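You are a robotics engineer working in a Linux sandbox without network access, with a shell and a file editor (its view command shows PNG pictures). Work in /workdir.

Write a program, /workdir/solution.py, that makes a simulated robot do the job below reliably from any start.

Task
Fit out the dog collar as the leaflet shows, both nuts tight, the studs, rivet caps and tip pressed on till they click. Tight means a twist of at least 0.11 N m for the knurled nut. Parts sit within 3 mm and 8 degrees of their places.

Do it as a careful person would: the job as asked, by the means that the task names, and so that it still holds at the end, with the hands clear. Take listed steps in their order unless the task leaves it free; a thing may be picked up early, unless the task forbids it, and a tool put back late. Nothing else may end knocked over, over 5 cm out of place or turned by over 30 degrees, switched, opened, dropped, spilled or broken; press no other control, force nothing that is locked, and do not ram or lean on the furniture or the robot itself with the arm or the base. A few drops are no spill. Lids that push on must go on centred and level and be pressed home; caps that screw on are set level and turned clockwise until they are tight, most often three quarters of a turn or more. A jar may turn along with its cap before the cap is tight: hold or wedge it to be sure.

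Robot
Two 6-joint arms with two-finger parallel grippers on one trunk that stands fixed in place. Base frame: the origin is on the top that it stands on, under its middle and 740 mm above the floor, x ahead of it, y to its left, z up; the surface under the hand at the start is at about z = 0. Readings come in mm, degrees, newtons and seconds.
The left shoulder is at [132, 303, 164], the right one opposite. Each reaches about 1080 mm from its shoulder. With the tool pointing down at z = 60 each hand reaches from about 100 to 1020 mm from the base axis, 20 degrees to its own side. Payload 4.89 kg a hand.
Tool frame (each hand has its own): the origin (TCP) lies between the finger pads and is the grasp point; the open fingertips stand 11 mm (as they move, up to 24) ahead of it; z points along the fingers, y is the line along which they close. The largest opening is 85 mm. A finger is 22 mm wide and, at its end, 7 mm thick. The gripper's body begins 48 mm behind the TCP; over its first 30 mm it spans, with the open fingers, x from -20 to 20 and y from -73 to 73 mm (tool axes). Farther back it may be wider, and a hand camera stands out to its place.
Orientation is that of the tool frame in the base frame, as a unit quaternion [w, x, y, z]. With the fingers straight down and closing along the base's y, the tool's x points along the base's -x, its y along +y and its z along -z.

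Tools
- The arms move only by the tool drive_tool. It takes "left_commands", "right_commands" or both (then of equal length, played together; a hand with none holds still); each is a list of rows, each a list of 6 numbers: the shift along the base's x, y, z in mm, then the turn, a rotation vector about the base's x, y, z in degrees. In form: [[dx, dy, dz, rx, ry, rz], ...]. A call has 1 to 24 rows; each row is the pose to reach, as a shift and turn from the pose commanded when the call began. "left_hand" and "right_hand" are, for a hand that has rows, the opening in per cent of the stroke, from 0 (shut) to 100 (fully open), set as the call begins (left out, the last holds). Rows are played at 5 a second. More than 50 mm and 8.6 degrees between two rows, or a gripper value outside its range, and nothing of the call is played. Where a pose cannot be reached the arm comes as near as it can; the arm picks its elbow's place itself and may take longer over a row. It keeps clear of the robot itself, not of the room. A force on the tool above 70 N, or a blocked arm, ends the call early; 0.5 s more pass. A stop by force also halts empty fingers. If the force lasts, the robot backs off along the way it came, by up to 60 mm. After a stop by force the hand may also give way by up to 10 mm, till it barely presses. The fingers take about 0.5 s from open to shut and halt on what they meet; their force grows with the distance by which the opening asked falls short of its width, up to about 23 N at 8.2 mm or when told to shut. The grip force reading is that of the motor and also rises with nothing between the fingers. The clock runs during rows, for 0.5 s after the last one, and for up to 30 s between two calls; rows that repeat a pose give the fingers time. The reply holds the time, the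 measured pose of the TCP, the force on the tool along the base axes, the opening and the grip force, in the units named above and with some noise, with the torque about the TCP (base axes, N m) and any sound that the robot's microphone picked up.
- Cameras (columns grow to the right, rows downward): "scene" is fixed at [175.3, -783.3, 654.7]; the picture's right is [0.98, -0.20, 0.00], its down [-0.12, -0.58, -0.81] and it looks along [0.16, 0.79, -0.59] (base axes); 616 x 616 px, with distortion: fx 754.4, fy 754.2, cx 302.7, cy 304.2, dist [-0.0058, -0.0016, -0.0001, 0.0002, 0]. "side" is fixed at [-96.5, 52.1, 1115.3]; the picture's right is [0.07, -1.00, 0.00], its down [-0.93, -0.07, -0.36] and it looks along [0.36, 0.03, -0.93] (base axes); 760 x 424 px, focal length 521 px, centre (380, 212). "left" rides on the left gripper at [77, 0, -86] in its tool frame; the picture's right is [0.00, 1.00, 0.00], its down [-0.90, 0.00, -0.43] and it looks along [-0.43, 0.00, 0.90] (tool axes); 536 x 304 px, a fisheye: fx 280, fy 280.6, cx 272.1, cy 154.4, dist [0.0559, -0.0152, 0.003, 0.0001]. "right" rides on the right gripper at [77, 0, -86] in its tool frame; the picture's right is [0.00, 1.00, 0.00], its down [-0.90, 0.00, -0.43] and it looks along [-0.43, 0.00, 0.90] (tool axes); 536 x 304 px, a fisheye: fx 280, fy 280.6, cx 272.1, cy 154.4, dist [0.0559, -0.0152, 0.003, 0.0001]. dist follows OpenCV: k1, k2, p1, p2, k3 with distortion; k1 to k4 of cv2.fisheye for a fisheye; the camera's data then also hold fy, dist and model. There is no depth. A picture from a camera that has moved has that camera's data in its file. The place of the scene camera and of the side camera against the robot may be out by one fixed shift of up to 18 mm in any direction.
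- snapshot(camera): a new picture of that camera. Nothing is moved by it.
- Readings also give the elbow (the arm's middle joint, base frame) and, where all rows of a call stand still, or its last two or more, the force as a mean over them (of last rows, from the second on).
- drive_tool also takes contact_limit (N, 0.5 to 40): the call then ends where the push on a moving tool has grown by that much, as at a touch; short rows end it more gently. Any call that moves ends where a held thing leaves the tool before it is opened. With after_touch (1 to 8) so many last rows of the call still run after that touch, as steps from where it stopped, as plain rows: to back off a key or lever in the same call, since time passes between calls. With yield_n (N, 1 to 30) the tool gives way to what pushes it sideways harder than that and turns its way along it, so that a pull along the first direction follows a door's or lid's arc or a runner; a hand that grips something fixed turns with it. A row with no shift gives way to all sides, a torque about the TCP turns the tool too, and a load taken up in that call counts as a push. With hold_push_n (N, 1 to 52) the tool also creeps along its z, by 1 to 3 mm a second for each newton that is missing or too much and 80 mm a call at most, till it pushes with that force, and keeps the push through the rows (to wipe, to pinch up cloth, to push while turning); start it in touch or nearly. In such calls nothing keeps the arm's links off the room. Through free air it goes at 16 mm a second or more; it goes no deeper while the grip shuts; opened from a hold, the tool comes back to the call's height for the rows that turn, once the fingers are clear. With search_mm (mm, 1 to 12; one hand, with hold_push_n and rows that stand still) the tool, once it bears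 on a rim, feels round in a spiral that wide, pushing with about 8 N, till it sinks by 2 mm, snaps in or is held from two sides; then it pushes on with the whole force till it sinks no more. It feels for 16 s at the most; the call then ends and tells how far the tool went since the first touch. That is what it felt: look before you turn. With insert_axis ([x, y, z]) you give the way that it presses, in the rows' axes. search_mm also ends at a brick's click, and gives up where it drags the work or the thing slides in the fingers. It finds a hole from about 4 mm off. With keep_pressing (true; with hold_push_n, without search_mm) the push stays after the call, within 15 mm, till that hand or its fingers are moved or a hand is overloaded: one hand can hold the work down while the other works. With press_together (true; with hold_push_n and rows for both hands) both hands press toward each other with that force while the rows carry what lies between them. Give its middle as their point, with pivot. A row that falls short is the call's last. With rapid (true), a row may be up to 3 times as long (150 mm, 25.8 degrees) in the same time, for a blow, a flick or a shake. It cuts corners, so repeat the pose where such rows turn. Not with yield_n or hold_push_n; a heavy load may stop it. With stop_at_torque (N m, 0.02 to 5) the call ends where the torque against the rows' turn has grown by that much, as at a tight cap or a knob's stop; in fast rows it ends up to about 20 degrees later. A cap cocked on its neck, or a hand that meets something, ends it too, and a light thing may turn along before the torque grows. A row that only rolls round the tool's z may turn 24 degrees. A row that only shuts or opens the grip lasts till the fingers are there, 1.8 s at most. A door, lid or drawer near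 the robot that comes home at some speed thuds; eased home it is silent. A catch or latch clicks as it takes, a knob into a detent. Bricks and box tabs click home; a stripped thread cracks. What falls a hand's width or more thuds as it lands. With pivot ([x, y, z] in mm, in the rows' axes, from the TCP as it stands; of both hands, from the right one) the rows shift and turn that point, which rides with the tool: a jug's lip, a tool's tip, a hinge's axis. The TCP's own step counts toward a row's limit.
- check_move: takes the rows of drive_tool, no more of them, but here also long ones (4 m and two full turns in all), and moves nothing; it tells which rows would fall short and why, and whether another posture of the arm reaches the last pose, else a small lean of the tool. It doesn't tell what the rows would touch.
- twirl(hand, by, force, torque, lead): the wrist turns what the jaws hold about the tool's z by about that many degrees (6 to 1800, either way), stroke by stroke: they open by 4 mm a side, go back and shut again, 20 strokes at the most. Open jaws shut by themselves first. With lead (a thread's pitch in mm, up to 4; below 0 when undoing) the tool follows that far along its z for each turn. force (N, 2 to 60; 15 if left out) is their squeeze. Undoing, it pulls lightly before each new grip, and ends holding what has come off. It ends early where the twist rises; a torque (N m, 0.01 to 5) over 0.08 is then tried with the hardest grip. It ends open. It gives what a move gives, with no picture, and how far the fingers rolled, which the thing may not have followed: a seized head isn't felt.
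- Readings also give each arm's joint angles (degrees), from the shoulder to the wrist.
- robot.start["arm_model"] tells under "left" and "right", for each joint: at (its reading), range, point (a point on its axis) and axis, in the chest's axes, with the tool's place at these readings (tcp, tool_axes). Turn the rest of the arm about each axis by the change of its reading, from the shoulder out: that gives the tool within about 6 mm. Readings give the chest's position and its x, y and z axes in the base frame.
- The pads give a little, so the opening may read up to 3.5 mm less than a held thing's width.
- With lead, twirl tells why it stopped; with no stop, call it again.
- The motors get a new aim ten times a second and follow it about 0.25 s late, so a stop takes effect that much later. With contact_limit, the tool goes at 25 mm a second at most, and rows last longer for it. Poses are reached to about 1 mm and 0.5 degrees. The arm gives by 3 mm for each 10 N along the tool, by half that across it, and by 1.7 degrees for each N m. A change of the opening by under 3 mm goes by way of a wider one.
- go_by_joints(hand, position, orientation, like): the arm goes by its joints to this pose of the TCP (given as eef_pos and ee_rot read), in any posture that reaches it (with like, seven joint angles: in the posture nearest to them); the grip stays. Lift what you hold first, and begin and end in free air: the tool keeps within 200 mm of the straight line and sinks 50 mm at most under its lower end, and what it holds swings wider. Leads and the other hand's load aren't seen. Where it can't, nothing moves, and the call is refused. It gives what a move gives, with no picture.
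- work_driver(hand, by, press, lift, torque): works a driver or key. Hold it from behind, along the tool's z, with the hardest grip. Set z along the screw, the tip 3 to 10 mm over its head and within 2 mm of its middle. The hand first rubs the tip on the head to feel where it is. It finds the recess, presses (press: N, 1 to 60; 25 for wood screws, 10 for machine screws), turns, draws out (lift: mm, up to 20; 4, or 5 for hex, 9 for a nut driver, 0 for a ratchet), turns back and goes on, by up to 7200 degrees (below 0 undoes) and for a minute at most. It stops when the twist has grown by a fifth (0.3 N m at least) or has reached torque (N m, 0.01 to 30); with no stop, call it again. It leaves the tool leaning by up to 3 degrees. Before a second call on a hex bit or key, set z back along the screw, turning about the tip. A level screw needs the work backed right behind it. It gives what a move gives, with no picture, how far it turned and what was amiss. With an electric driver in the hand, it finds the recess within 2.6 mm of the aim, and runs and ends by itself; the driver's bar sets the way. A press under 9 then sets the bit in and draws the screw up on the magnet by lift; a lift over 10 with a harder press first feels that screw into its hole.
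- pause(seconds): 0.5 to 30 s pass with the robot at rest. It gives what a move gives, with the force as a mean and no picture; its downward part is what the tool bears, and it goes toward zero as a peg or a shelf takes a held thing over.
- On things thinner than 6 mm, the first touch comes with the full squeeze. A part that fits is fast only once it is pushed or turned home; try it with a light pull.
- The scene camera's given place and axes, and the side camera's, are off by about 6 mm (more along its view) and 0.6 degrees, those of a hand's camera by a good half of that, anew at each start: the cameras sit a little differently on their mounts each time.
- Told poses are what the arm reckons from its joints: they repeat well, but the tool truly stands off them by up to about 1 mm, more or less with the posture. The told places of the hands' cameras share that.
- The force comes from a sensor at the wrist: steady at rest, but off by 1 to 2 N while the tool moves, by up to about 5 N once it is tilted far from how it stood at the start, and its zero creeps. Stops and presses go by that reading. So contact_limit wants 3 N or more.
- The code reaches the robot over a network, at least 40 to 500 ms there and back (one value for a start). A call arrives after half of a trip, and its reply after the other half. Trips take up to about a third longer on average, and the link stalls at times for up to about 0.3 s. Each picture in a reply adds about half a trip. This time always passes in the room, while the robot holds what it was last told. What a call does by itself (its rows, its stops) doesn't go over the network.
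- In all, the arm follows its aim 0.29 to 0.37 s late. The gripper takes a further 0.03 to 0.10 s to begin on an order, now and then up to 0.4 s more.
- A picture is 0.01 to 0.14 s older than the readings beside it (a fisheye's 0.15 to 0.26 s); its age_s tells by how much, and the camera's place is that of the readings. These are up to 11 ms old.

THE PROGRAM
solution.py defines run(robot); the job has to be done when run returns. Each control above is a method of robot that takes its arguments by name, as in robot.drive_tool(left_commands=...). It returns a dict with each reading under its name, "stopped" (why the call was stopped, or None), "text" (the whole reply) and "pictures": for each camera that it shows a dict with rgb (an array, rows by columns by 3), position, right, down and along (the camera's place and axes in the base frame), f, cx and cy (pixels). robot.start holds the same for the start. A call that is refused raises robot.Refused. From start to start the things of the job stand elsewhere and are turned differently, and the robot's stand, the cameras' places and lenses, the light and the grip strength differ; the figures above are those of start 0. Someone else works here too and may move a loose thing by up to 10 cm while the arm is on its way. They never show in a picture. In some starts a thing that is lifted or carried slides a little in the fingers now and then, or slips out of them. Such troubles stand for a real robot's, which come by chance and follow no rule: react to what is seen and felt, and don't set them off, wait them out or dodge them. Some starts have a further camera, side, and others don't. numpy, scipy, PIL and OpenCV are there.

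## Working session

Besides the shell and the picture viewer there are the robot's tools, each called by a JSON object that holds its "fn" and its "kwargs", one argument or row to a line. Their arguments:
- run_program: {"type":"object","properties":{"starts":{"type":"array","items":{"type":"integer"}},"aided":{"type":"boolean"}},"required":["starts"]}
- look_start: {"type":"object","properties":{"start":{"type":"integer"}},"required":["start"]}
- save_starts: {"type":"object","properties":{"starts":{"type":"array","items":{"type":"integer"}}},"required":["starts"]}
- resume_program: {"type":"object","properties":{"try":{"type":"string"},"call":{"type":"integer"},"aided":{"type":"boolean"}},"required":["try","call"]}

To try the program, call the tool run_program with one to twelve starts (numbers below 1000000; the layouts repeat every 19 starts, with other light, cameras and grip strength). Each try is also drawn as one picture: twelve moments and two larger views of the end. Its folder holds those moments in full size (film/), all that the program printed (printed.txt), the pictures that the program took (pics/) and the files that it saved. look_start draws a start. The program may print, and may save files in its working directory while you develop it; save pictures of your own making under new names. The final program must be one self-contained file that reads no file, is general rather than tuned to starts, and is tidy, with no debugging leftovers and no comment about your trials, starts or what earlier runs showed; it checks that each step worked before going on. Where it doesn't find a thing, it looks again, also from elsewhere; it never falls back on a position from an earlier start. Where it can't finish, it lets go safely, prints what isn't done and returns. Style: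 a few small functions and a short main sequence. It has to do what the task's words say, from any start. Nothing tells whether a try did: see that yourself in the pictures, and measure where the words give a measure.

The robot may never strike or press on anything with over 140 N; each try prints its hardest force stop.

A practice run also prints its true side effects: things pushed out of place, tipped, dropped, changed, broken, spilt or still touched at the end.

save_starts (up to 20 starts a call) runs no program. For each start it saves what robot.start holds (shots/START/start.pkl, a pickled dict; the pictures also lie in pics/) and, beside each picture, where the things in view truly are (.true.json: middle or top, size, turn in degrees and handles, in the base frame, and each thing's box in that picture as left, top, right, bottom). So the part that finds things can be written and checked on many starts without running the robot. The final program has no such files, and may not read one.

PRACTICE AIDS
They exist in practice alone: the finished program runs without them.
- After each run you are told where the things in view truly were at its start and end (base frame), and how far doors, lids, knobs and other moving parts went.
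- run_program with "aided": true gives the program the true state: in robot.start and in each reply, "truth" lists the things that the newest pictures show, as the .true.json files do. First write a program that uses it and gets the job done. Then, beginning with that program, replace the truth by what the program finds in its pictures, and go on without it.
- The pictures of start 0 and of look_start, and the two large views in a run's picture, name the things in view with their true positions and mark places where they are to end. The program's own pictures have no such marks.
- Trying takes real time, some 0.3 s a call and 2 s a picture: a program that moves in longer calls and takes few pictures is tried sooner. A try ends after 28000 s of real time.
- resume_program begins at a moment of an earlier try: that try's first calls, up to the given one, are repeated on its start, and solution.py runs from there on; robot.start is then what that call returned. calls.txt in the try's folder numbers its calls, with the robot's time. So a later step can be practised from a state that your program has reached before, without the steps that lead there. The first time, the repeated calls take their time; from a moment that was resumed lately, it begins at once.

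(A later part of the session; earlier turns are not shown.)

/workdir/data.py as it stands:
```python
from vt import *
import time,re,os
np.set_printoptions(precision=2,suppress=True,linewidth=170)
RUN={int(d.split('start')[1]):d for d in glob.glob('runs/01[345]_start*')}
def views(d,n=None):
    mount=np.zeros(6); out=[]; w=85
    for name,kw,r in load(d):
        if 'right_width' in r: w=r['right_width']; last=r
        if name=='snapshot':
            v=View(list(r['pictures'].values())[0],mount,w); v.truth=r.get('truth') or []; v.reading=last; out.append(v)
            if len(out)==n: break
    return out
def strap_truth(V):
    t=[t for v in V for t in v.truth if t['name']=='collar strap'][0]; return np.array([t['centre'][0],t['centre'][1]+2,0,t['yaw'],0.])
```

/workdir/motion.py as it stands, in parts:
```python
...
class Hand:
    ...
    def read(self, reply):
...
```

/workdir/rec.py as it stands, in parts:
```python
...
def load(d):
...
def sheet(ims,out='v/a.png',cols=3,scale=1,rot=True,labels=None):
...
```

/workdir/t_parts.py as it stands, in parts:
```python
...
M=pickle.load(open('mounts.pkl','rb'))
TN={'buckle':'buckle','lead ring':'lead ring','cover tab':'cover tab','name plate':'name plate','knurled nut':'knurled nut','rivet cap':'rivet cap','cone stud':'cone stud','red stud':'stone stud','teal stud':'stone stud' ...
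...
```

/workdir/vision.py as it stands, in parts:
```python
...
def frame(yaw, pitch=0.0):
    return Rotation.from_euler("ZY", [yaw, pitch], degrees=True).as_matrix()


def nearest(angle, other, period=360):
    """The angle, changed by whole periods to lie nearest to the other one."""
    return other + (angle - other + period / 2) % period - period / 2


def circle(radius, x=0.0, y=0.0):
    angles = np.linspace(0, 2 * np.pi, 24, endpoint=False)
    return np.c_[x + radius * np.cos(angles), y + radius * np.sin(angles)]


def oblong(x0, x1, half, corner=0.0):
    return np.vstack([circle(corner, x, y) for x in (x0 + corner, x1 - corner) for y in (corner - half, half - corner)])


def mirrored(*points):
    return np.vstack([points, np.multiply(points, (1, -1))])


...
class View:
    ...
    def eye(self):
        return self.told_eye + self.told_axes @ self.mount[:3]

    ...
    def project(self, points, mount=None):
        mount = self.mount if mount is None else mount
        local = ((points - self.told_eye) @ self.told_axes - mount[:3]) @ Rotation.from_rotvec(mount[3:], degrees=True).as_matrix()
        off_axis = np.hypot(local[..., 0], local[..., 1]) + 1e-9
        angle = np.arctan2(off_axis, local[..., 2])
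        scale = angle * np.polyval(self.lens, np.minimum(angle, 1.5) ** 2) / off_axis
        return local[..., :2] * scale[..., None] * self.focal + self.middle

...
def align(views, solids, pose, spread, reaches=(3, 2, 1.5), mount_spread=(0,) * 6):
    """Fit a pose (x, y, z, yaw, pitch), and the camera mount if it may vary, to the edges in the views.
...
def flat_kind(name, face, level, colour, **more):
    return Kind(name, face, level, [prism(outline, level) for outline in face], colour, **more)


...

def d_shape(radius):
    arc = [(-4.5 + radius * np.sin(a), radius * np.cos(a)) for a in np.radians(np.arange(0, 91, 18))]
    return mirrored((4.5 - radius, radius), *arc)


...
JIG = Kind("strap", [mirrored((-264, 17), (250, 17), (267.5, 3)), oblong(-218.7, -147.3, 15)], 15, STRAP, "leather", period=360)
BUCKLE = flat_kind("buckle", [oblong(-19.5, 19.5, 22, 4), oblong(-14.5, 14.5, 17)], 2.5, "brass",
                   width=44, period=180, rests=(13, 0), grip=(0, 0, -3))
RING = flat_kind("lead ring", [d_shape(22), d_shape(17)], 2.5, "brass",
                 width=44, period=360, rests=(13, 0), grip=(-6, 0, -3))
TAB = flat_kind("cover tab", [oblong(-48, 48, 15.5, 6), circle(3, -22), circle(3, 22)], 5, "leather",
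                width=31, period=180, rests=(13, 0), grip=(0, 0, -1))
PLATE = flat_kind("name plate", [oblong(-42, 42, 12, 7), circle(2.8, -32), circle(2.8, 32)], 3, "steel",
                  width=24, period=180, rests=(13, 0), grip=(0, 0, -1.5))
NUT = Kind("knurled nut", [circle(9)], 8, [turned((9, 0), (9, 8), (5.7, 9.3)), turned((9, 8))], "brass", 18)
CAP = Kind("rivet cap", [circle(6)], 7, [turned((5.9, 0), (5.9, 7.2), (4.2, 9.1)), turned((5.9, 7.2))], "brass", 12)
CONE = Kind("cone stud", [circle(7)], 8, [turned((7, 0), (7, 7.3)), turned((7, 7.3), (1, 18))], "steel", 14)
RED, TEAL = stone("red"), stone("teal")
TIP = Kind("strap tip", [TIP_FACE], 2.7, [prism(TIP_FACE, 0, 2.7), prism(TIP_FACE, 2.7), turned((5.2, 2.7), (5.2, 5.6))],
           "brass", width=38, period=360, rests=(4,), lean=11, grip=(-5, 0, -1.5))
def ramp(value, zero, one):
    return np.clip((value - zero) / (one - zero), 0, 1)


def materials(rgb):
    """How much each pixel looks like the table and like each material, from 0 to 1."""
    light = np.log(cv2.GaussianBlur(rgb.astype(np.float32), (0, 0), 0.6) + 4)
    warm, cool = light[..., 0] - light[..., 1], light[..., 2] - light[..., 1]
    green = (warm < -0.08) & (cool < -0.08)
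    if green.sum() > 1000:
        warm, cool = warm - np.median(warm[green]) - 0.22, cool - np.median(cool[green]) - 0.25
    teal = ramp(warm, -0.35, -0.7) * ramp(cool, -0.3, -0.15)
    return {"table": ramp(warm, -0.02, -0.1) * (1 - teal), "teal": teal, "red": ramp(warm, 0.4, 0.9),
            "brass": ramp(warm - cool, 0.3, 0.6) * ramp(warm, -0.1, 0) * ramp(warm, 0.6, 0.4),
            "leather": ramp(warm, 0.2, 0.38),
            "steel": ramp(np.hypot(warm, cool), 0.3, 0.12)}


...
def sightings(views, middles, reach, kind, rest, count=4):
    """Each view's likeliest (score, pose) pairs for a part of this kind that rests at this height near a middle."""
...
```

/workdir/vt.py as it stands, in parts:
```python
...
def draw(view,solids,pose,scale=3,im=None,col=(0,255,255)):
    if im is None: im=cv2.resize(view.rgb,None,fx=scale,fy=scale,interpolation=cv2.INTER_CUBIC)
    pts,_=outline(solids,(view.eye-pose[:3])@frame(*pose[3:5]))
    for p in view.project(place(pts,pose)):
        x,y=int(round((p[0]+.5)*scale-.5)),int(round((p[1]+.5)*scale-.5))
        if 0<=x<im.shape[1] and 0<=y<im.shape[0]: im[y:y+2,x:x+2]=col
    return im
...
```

View /workdir/v/a.png

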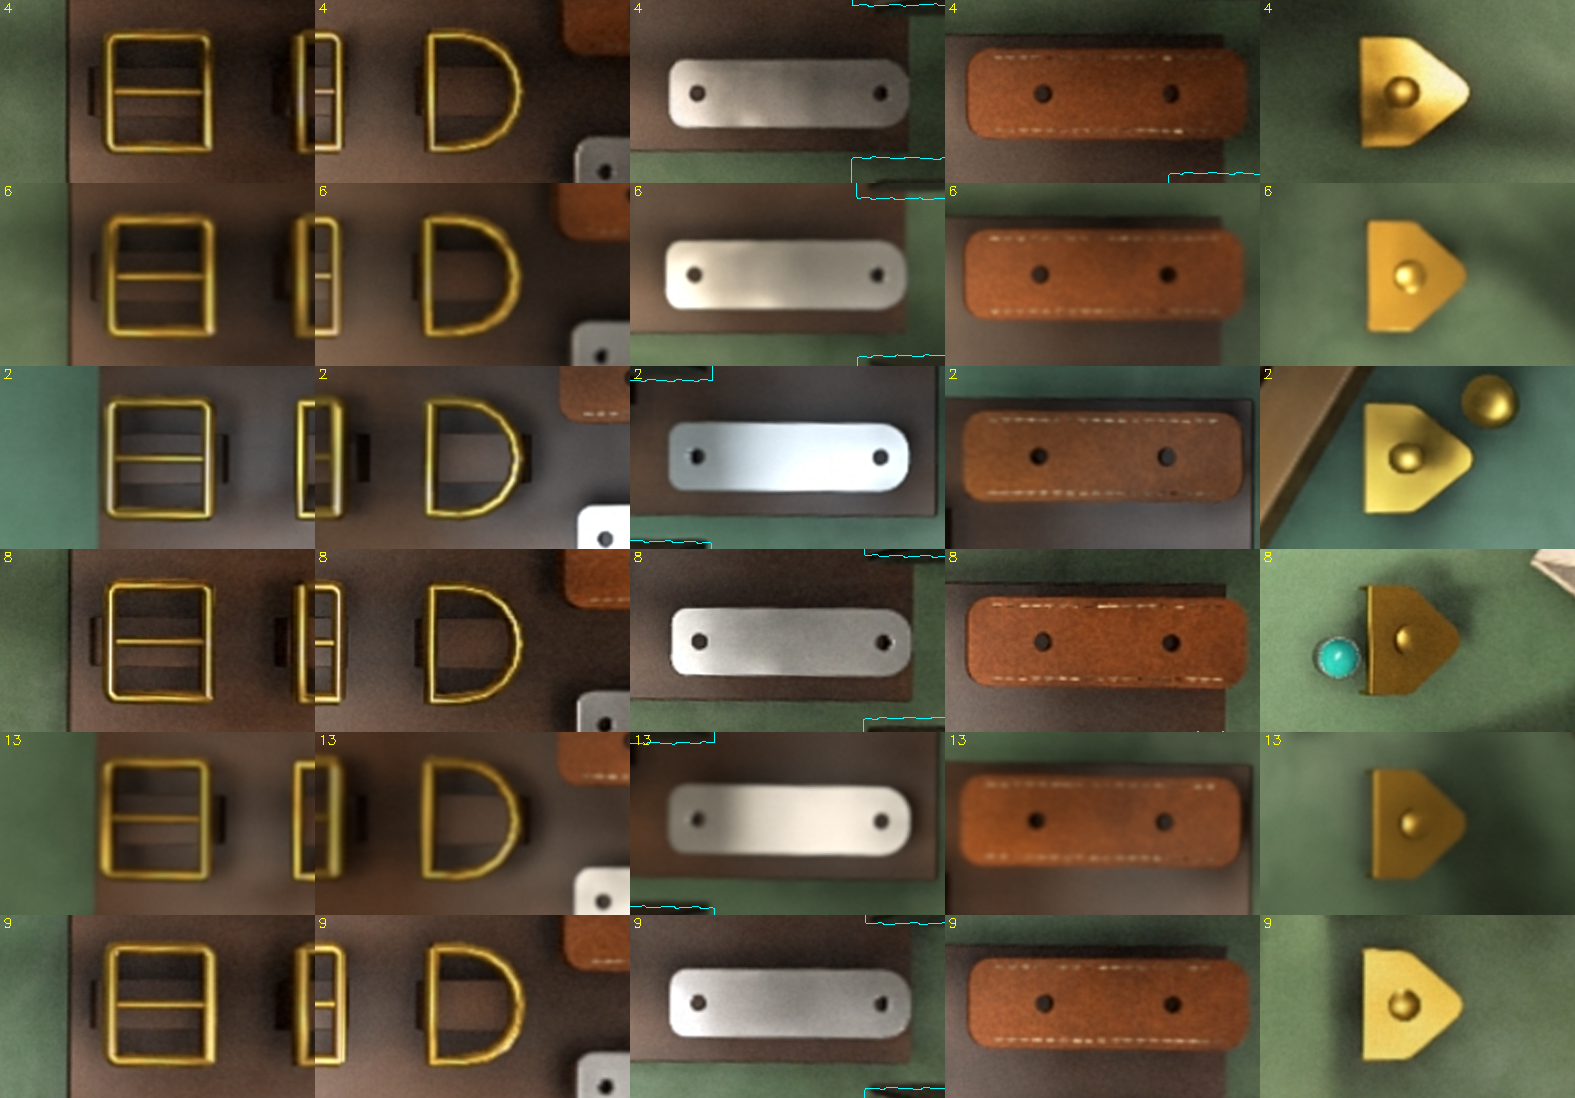

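```bash
cd /workdir && python3 - <<'E'
s=open('/workdir/vision.py').read()
s=s.replace('''BUCKLE = flat_kind("buckle", [oblong(-19.5, 19.5, 22, 4), oblong(-14.5, 14.5, 17)], 2.5, "brass",''',
'''BUCKLE = flat_kind("buckle", [oblong(-19.3, 19.3, 21.8, 4), *[oblong(-15, 15, 8.2) + (0, y) for y in (-9.3, 9.3)]], 2.5, "wire",''')
s=s.replace('''[d_shape(22), d_shape(17)], 2.5, "brass",''','''[d_shape(21.8, -17.3), d_shape(17.6, -13.1)], 2.5, "wire",''')
s=s.replace('''def d_shape(radius):''','''def d_shape(radius, back):''').replace("mirrored((4.5 - radius, radius), *arc)","mirrored((back, radius), *arc)")
s=s.replace('''circle(2.8, 32)], 3, "steel",''','''circle(2.8, 32)], 3, "bright",''')
s=s.replace('''            "leather": ramp(warm, 0.2, 0.38),
''','''            "wire": ramp(standing_out(warm / 2 - cool, 15), 0.1, 0.35),
            "bright": ramp(standing_out(light.min(2), 61), 0.3, 0.7) * ramp(np.hypot(warm, cool), 0.4, 0.25),
            "leather": ramp(warm, 0.2, 0.38),
''')
s=s.replace('''def materials(rgb):''','''def standing_out(image, size):
    """By how much things narrower than this many pixels rise over their surroundings."""
    return cv2.morphologyEx(cv2.GaussianBlur(image, (0, 0), 0.7), cv2.MORPH_TOPHAT, np.ones((size, size)))


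def materials(rgb):''')
open('/workdir/vision.py','w').write(s)
E
(python3 t_parts.py BUCKLE,RING,PLATE 0 1 2 3 4 5 6 7 8 9 > v/o1.txt &  python3 t_parts.py BUCKLE,RING,PLATE 10 11 12 13 14 15 16 17 18 > v/o2.txt; wait); cat v/o1.txt v/o2.txt
```

```text
 0 buck 0.53 x0.24lea            |lead 0.55 x0.25buc            |name 0.92 x0.44(189,163)       3.5s
 1 buck 0.70 x0.29(159,251)      |lead 0.68 x0.36buc            |name 0.93 x0.49(166,122)       3.5s
 2 buck 0.53 x0.25(298,198)      |lead 0.48~3 x0.32buc          |name 0.93 x0.49(219,88)        3.3s
 3 buck 0.50~3 x0.24(296,301)    |lead 0.44 x0.34buc            |name 0.86 x0.46(250,146)       3.2s
 4 buck 0.37~3 x0.21lea          |lead 0.38~5/6 x0.20buc        |name 0.86 x0.46(234,24)        3.4s
 5 buck 0.57 x0.24(167,291)      |lead 0.39 x0.35buc            |name 0.93 x0.48(160,134)       3.1s
 6 buck 0.54 x0.22(276,20)       |lead 0.42~4 x0.33str          |name 0.94 x0.50(232,-137)      3.5s
 7 buck 0.58~4 x0.25(246,86)     |lead 0.58 x0.39buc            |name 0.88 x0.47(196,-30)       3.6s
 8 buck 0.48 x0.23(163,302)      |lead 0.47 x0.25(198,300)      |name 0.89 x0.46(154,146)       3.6s
 9 buck 0.45 x0.25(290,286)      |lead 0.53 x0.31buc            |name 0.89 x0.46(245,130)       2.8s
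10 buck 0.40 x0.22lea            |lead 0.49~3 x0.24buc          |name 0.72 x0.40(245,67)        3.3s
11 buck 0.26 x0.19(225,259)      |lead 0.33 x0.20str            |name 0.96 x0.48(224,101)       3.3s
12 buck 0.59 x0.25lea            |lead 0.58 x0.30(181,183)      |name 0.93 x0.46(196,52)        3.6s
13 buck 0.50 x0.16(183,284)      |lead 0.44 x0.27buc            |name 0.93 x0.48(121,132)       3.4s
14 buck 0.78 x0.34lea            |lead 0.83 x0.42buc            |name 0.91 x0.46(115,48)        3.4s
15 buck 0.53~3 x0.23(296,77)     |lead 0.56 x0.41buc            |name 0.94~3 x0.49(254,-47)     3.0s
16 buck 0.44 x0.28(289,223)      |lead 0.58 x0.32buc            |name 0.92 x0.46(241,67)        2.7s
17 buck 0.40 x0.23lea            |lead 0.49~3 x0.22(261,202)    |name 0.75 x0.39(247,48)        3.4s
18 buck 0.45~3 x0.22(168,366)    |lead 0.45~3 x0.32buc          |name 0.89 x0.43(144,239)       3.4s
```

```bash
cd /workdir && cat > t_close.py <<'E'
from t_parts import *
import collections
KS=[BUCKLE,RING,TAB,PLATE,NUT,CAP,CONE,RED,TEAL,TIP]
R=[]
for s in map(int,sys.argv[2:]):
    V=views(RUN[s]); V[0].mount[:]=M[s][0]
    for i in range(13,len(V),2):
        tip=V[i+1].tcp+V[i+1].tool_axes[:,2]*23
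        t=min([t for t in V[i].truth if t['name'] in TN.values()],key=lambda t:np.hypot(*(t['centre'][:2]-tip[:2])))
        if np.hypot(*(t['centre'][:2]-tip[:2]))>6: continue
        c=np.array(t['centre'],float)
        for j in (0,1):
            v=V[i+j]; res={}
            for k in KS:
                if TN[k.name]!=t['name'] and (j or (k.period and not (k in (RING,BUCKLE) and t['name'] in('buckle','lead ring','strap tip')))): continue
                sc,p=sightings([v],[c],10,k,k.rests[0],1)[0]
                q,sh=align([v],k.solids,p,[2,2,0,4*bool(k.period),0]); res[k.name]=(sc,sh,q,p)
            own=max([n for n in res if TN[n]==t['name']],key=lambda n:res[n][0])
            R.append((s,i+j,j,own,t,res))
pickle.dump(R,open(sys.argv[1],'wb'))
E
(python3 t_close.py v/c1.pkl 0 1 2 3 4 5 6 7 8 9 &  python3 t_close.py v/c2.pkl 10 11 12 13 14 15 16 17 18; wait)
cat > t_close2.py <<'E'
from t_parts import *
R=pickle.load(open('v/c1.pkl','rb'))+pickle.load(open('v/c2.pkl','rb'))
for n in TN:
    own=[r for r in R if r[3]==n]; a=[r for r in own if r[2]==0]; b=[r for r in own if r[2]==1]
    def q(x): return np.percentile(x,[0,10,50]).round(2)
    d=np.array([(x[5][n][2]-y[5][n][2])[[0,1,3]] for x,y in zip(a,b)])
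    e=np.array([np.r_[x[5][n][2][:2]-x[4]['centre'][:2],nearest(x[5][n][2][3]-x[4]['yaw'],0,180) if n in('buckle','lead ring','cover tab','name plate','strap tip') else 0] for x in own])
    print(n.ljust(11),len(a),'score',q([r[5][n][0] for r in a]),q([r[5][n][0] for r in b]),'share',q([r[5][n][1] for r in a]),q([r[5][n][1] for r in b]),'diff sd',d.std(0),'max',abs(d).max(0),'err sd',e.std(0),'max',abs(e).max(0))
    oth={}
    for r in R:
        if r[3]!=n and n in r[5]: oth.setdefault(r[3],[]).append(r[5][n][:2])
    print('      on others:',{k[:5]:np.max(v,0).round(2).tolist() for k,v in oth.items() if np.max(v,0)[0]>.22})
E
python3 t_close2.py
```

```text
buckle      18 score [0.78 0.8  0.9 ] [0.82 0.83 0.86] share [0.41 0.43 0.5 ] [0.53 0.56 0.64] diff sd [0.42 1.16 0.47] max [1.62 2.37 0.97] err sd [0.71 0.92 0.34] max [1.99 1.88 0.9 ]
      on others: {'lead ': [0.3799999952316284, 0.4099999964237213]}
lead ring   19 score [0.8  0.84 0.9 ] [0.85 0.85 0.89] share [0.41 0.45 0.48] [0.38 0.45 0.55] diff sd [0.82 0.81 2.13] max [1.86 1.89 5.53] err sd [0.95 0.86 1.44] max [2.31 2.31 3.94]
      on others: {'buckl': [0.4399999976158142, 0.5]}
cover tab   19 score [0.75 0.79 0.89] [0.69 0.73 0.87] share [0.87 0.87 0.89] [0.86 0.87 0.89] diff sd [0.16 0.23 0.06] max [0.36 0.5  0.16] err sd [0.53 0.52 0.28] max [1.15 1.19 0.68]
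      on others: {}
name plate  19 score [0.65 0.85 0.91] [0.55 0.77 0.86] share [0.85 0.87 0.92] [0.83 0.83 0.92] diff sd [0.17 0.14 0.09] max [0.38 0.32 0.16] err sd [0.67 0.63 0.28] max [1.52 1.1  0.78]
      on others: {}
knurled nut 38 score [0.84 0.85 0.92] [0.76 0.81 0.89] share [0.7  0.81 0.85] [0.7  0.82 0.87] diff sd [0.22 0.2  0.  ] max [0.73 0.46 0.  ] err sd [0.58 0.61 0.  ] max [2.23 1.38 0.  ]
      on others: {'rivet': [0.4399999976158142, 0.3700000047683716], 'strap': [0.3199999928474426, 0.49000000953674316]}
rivet cap   38 score [0.54 0.82 0.89] [0.04 0.69 0.87] share [0.39 0.44 0.59] [0.12 0.5  0.79] diff sd [1.57 0.72 0.  ] max [9.44 4.04 0.  ] err sd [1.3  0.89 0.  ] max [9.4  5.35 0.  ]
      on others: {'knurl': [0.6299999952316284, 0.6000000238418579], 'strap': [0.3100000023841858, 0.4699999988079071]}
cone stud   37 score [0.21 0.39 0.54] [0.04 0.44 0.62] share [0.51 0.59 0.75] [0.15 0.69 0.77] diff sd [0.27 0.21 0.  ] max [1.03 0.49 0.  ] err sd [0.62 0.66 0.  ] max [1.96 1.57 0.  ]
      on others: {'teal ': [0.30000001192092896, 0.8999999761581421], 'red s': [0.3400000035762787, 0.9100000262260437], 'strap': [0.23999999463558197, 0.47999998927116394]}
red stud    37 score [0.72 0.79 0.86] [0.07 0.73 0.86] share [0.64 0.7  0.79] [0.1  0.62 0.74] diff sd [113.43 112.92   0.  ] max [391.19 293.33   0.  ] err sd [0.72 0.64 0.  ] max [4.35 1.95 0.  ]
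      on others: {}
teal stud   38 score [0.4  0.75 0.83] [0.67 0.71 0.84] share [0.32 0.66 0.77] [0.53 0.63 0.73] diff sd [135.68 116.42   0.  ] max [394.69 364.28   0.  ] err sd [0.6  0.66 0.  ] max [1.89 2.43 0.  ]
      on others: {}
strap tip   19 score [0.73 0.76 0.87] [0.72 0.74 0.81] share [0.51 0.61 0.79] [0.53 0.62 0.73] diff sd [0.15 0.25 0.43] max [0.35 0.52 0.83] err sd [3.08 2.99 0.44] max [4.97 5.25 1.03]
      on others: {}
```

```bash
cd /workdir && cat > t_close3.py <<'E'
from t_parts import *
R=pickle.load(open('v/c1.pkl','rb'))+pickle.load(open('v/c2.pkl','rb'))
KS={k.name:k for k in [BUCKLE,RING,TAB,PLATE,NUT,CAP,CONE,RED,TEAL,TIP]}
bad=[r for r in R if not KS[r[3]].period and (r[5][r[3]][0]<(.33 if r[3]=='cone stud' else .6) or np.hypot(*(r[5][r[3]][2][:2]-r[4]['centre'][:2]))>2.6)]
ims=[];lab=[]
for s,i,j,n,t,res in bad:
    v=views(RUN[s],i+1)[i]; v.mount[:]=M[s][0]
    im=draw(v,KS[n].solids,res[n][2],2); im[cv2.resize(cv2.Canny(v.free*255,50,100),None,fx=2,fy=2)>0]=(255,0,255)
    c=np.int32(2*v.project(np.array(t['centre'],float))); im=cv2.copyMakeBorder(im,150,150,150,150,0)[c[1]:c[1]+300,c[0]:c[0]+300]
    ims.append(im); lab.append(f"{s} {i} {n[:4]} {res[n][0]:.2f} {res[n][1]:.2f} {t['centre'][:2]}")
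sheet(ims,cols=5,labels=lab); print(len(ims))
E
python3 t_close3.py
```

```text
8
```

View /workdir/v/a.png

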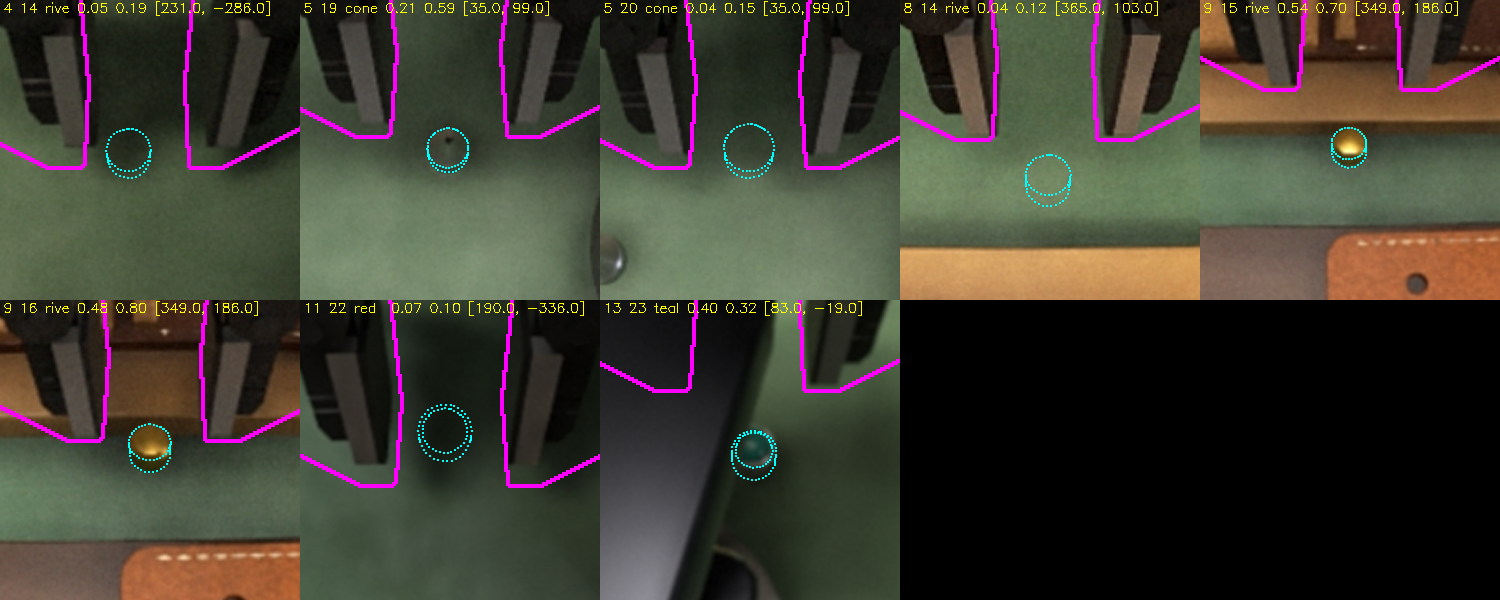

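```bash
cd /workdir && python3 - <<'E'
s=open('/workdir/vision.py').read()
s=s.replace("standing_out(warm / 2 - cool, 15), 0.1, 0.35)","standing_out(-cool, 15), 0.1, 0.4)")
open('/workdir/vision.py','w').write(s)
E
cat > t_wire.py <<'E'
from t_parts import *
import copy
R=pickle.load(open('v/c1.pkl','rb'))+pickle.load(open('v/c2.pkl','rb'))
out={}; ims=[]
for s in range(19):
    V=views(RUN[s]); V[0].mount[:]=M[s][0]
    for k in (BUCKLE,RING):
        rs=[r for r in R if r[0]==s and r[3]==k.name]
        if len(rs)<2: continue
        res=[]
        for r in rs:
            v=V[r[1]]; t=r[4]; c=np.array([*t['centre'][:2],13,t['yaw'],0.]); p=sightings([v],[c],10,k,13,1)[0][1]; p[3]=nearest(p[3],t['yaw'],k.period); o=[p-c]
            light=np.log(cv2.GaussianBlur(v.rgb.astype(np.float32),(0,0),.6)+10); y=light[...,1]-light[...,2]
            lin=v.rgb[...,1].astype(np.float32)-v.rgb[...,2]
            for img in (v.rgb, v.materials['wire']*100, y*100, np.sqrt(np.maximum(lin,0))*10):
                w=copy.copy(v); w.rgb=img if img.ndim==3 else np.dstack([img,img*0,img*0])
                o.append(align([w],k.solids,p,[2,2,0,4,0],(2,1.5,1.5))[0]-c)
            res.append(np.array(o)@np.block([[frame(t['yaw']),np.zeros((3,2))],[np.zeros((2,3)),np.eye(2)]]))
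        out.setdefault(k.name,[]).append(res)
for n,a in out.items():
    a=np.array(a)[...,[0,1,3]]
    for m,name in enumerate(('sight','rgb','wire','logy','liny')): print(n,name,'diff sd',(a[:,0,m]-a[:,1,m]).std(0),'max',abs(a[:,0,m]-a[:,1,m]).max(0),'err mean',a[:,:,m].mean((0,1)),'sd',a[:,:,m].std((0,1)))
E
python3 t_wire.py
```

```text
buckle sight diff sd [0.42 0.27 0.96] max [1.02 0.6  2.49] err mean [ 0.26  0.2  -0.08] sd [0.52 0.64 0.72]
buckle rgb diff sd [0.65 0.22 0.52] max [2.02 0.58 1.13] err mean [-0.19  0.32 -0.09] sd [0.75 0.67 0.37]
buckle wire diff sd [1.2  1.11 2.62] max [2.5  2.18 6.29] err mean [ 0.39  0.08 -0.02] sd [1.2  1.09 1.63]
buckle logy diff sd [0.99 0.3  1.41] max [1.63 0.67 3.14] err mean [ 0.4  -0.12 -0.24] sd [0.89 0.63 0.93]
buckle liny diff sd [0.51 0.25 0.47] max [1.33 0.55 1.12] err mean [ 0.27  0.43 -0.2 ] sd [0.62 0.64 0.5 ]
lead ring sight diff sd [0.3  0.38 1.33] max [0.58 0.72 3.09] err mean [ 0.42  0.15 -0.74] sd [0.53 0.75 1.  ]
lead ring rgb diff sd [0.88 0.74 1.86] max [2.44 1.98 4.05] err mean [ 0.26  0.53 -0.74] sd [0.73 0.82 1.43]
lead ring wire diff sd [0.8  1.06 2.3 ] max [2.09 2.2  9.05] err mean [ 1.17  0.32 -0.77] sd [0.96 0.94 1.51]
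lead ring logy diff sd [0.74 0.27 1.55] max [1.77 0.6  3.98] err mean [ 0.76  0.03 -0.9 ] sd [0.7  0.82 1.18]
lead ring liny diff sd [0.43 0.34 1.67] max [1.   0.76 4.06] err mean [ 0.34  0.33 -0.57] sd [0.61 0.64 1.18]
```

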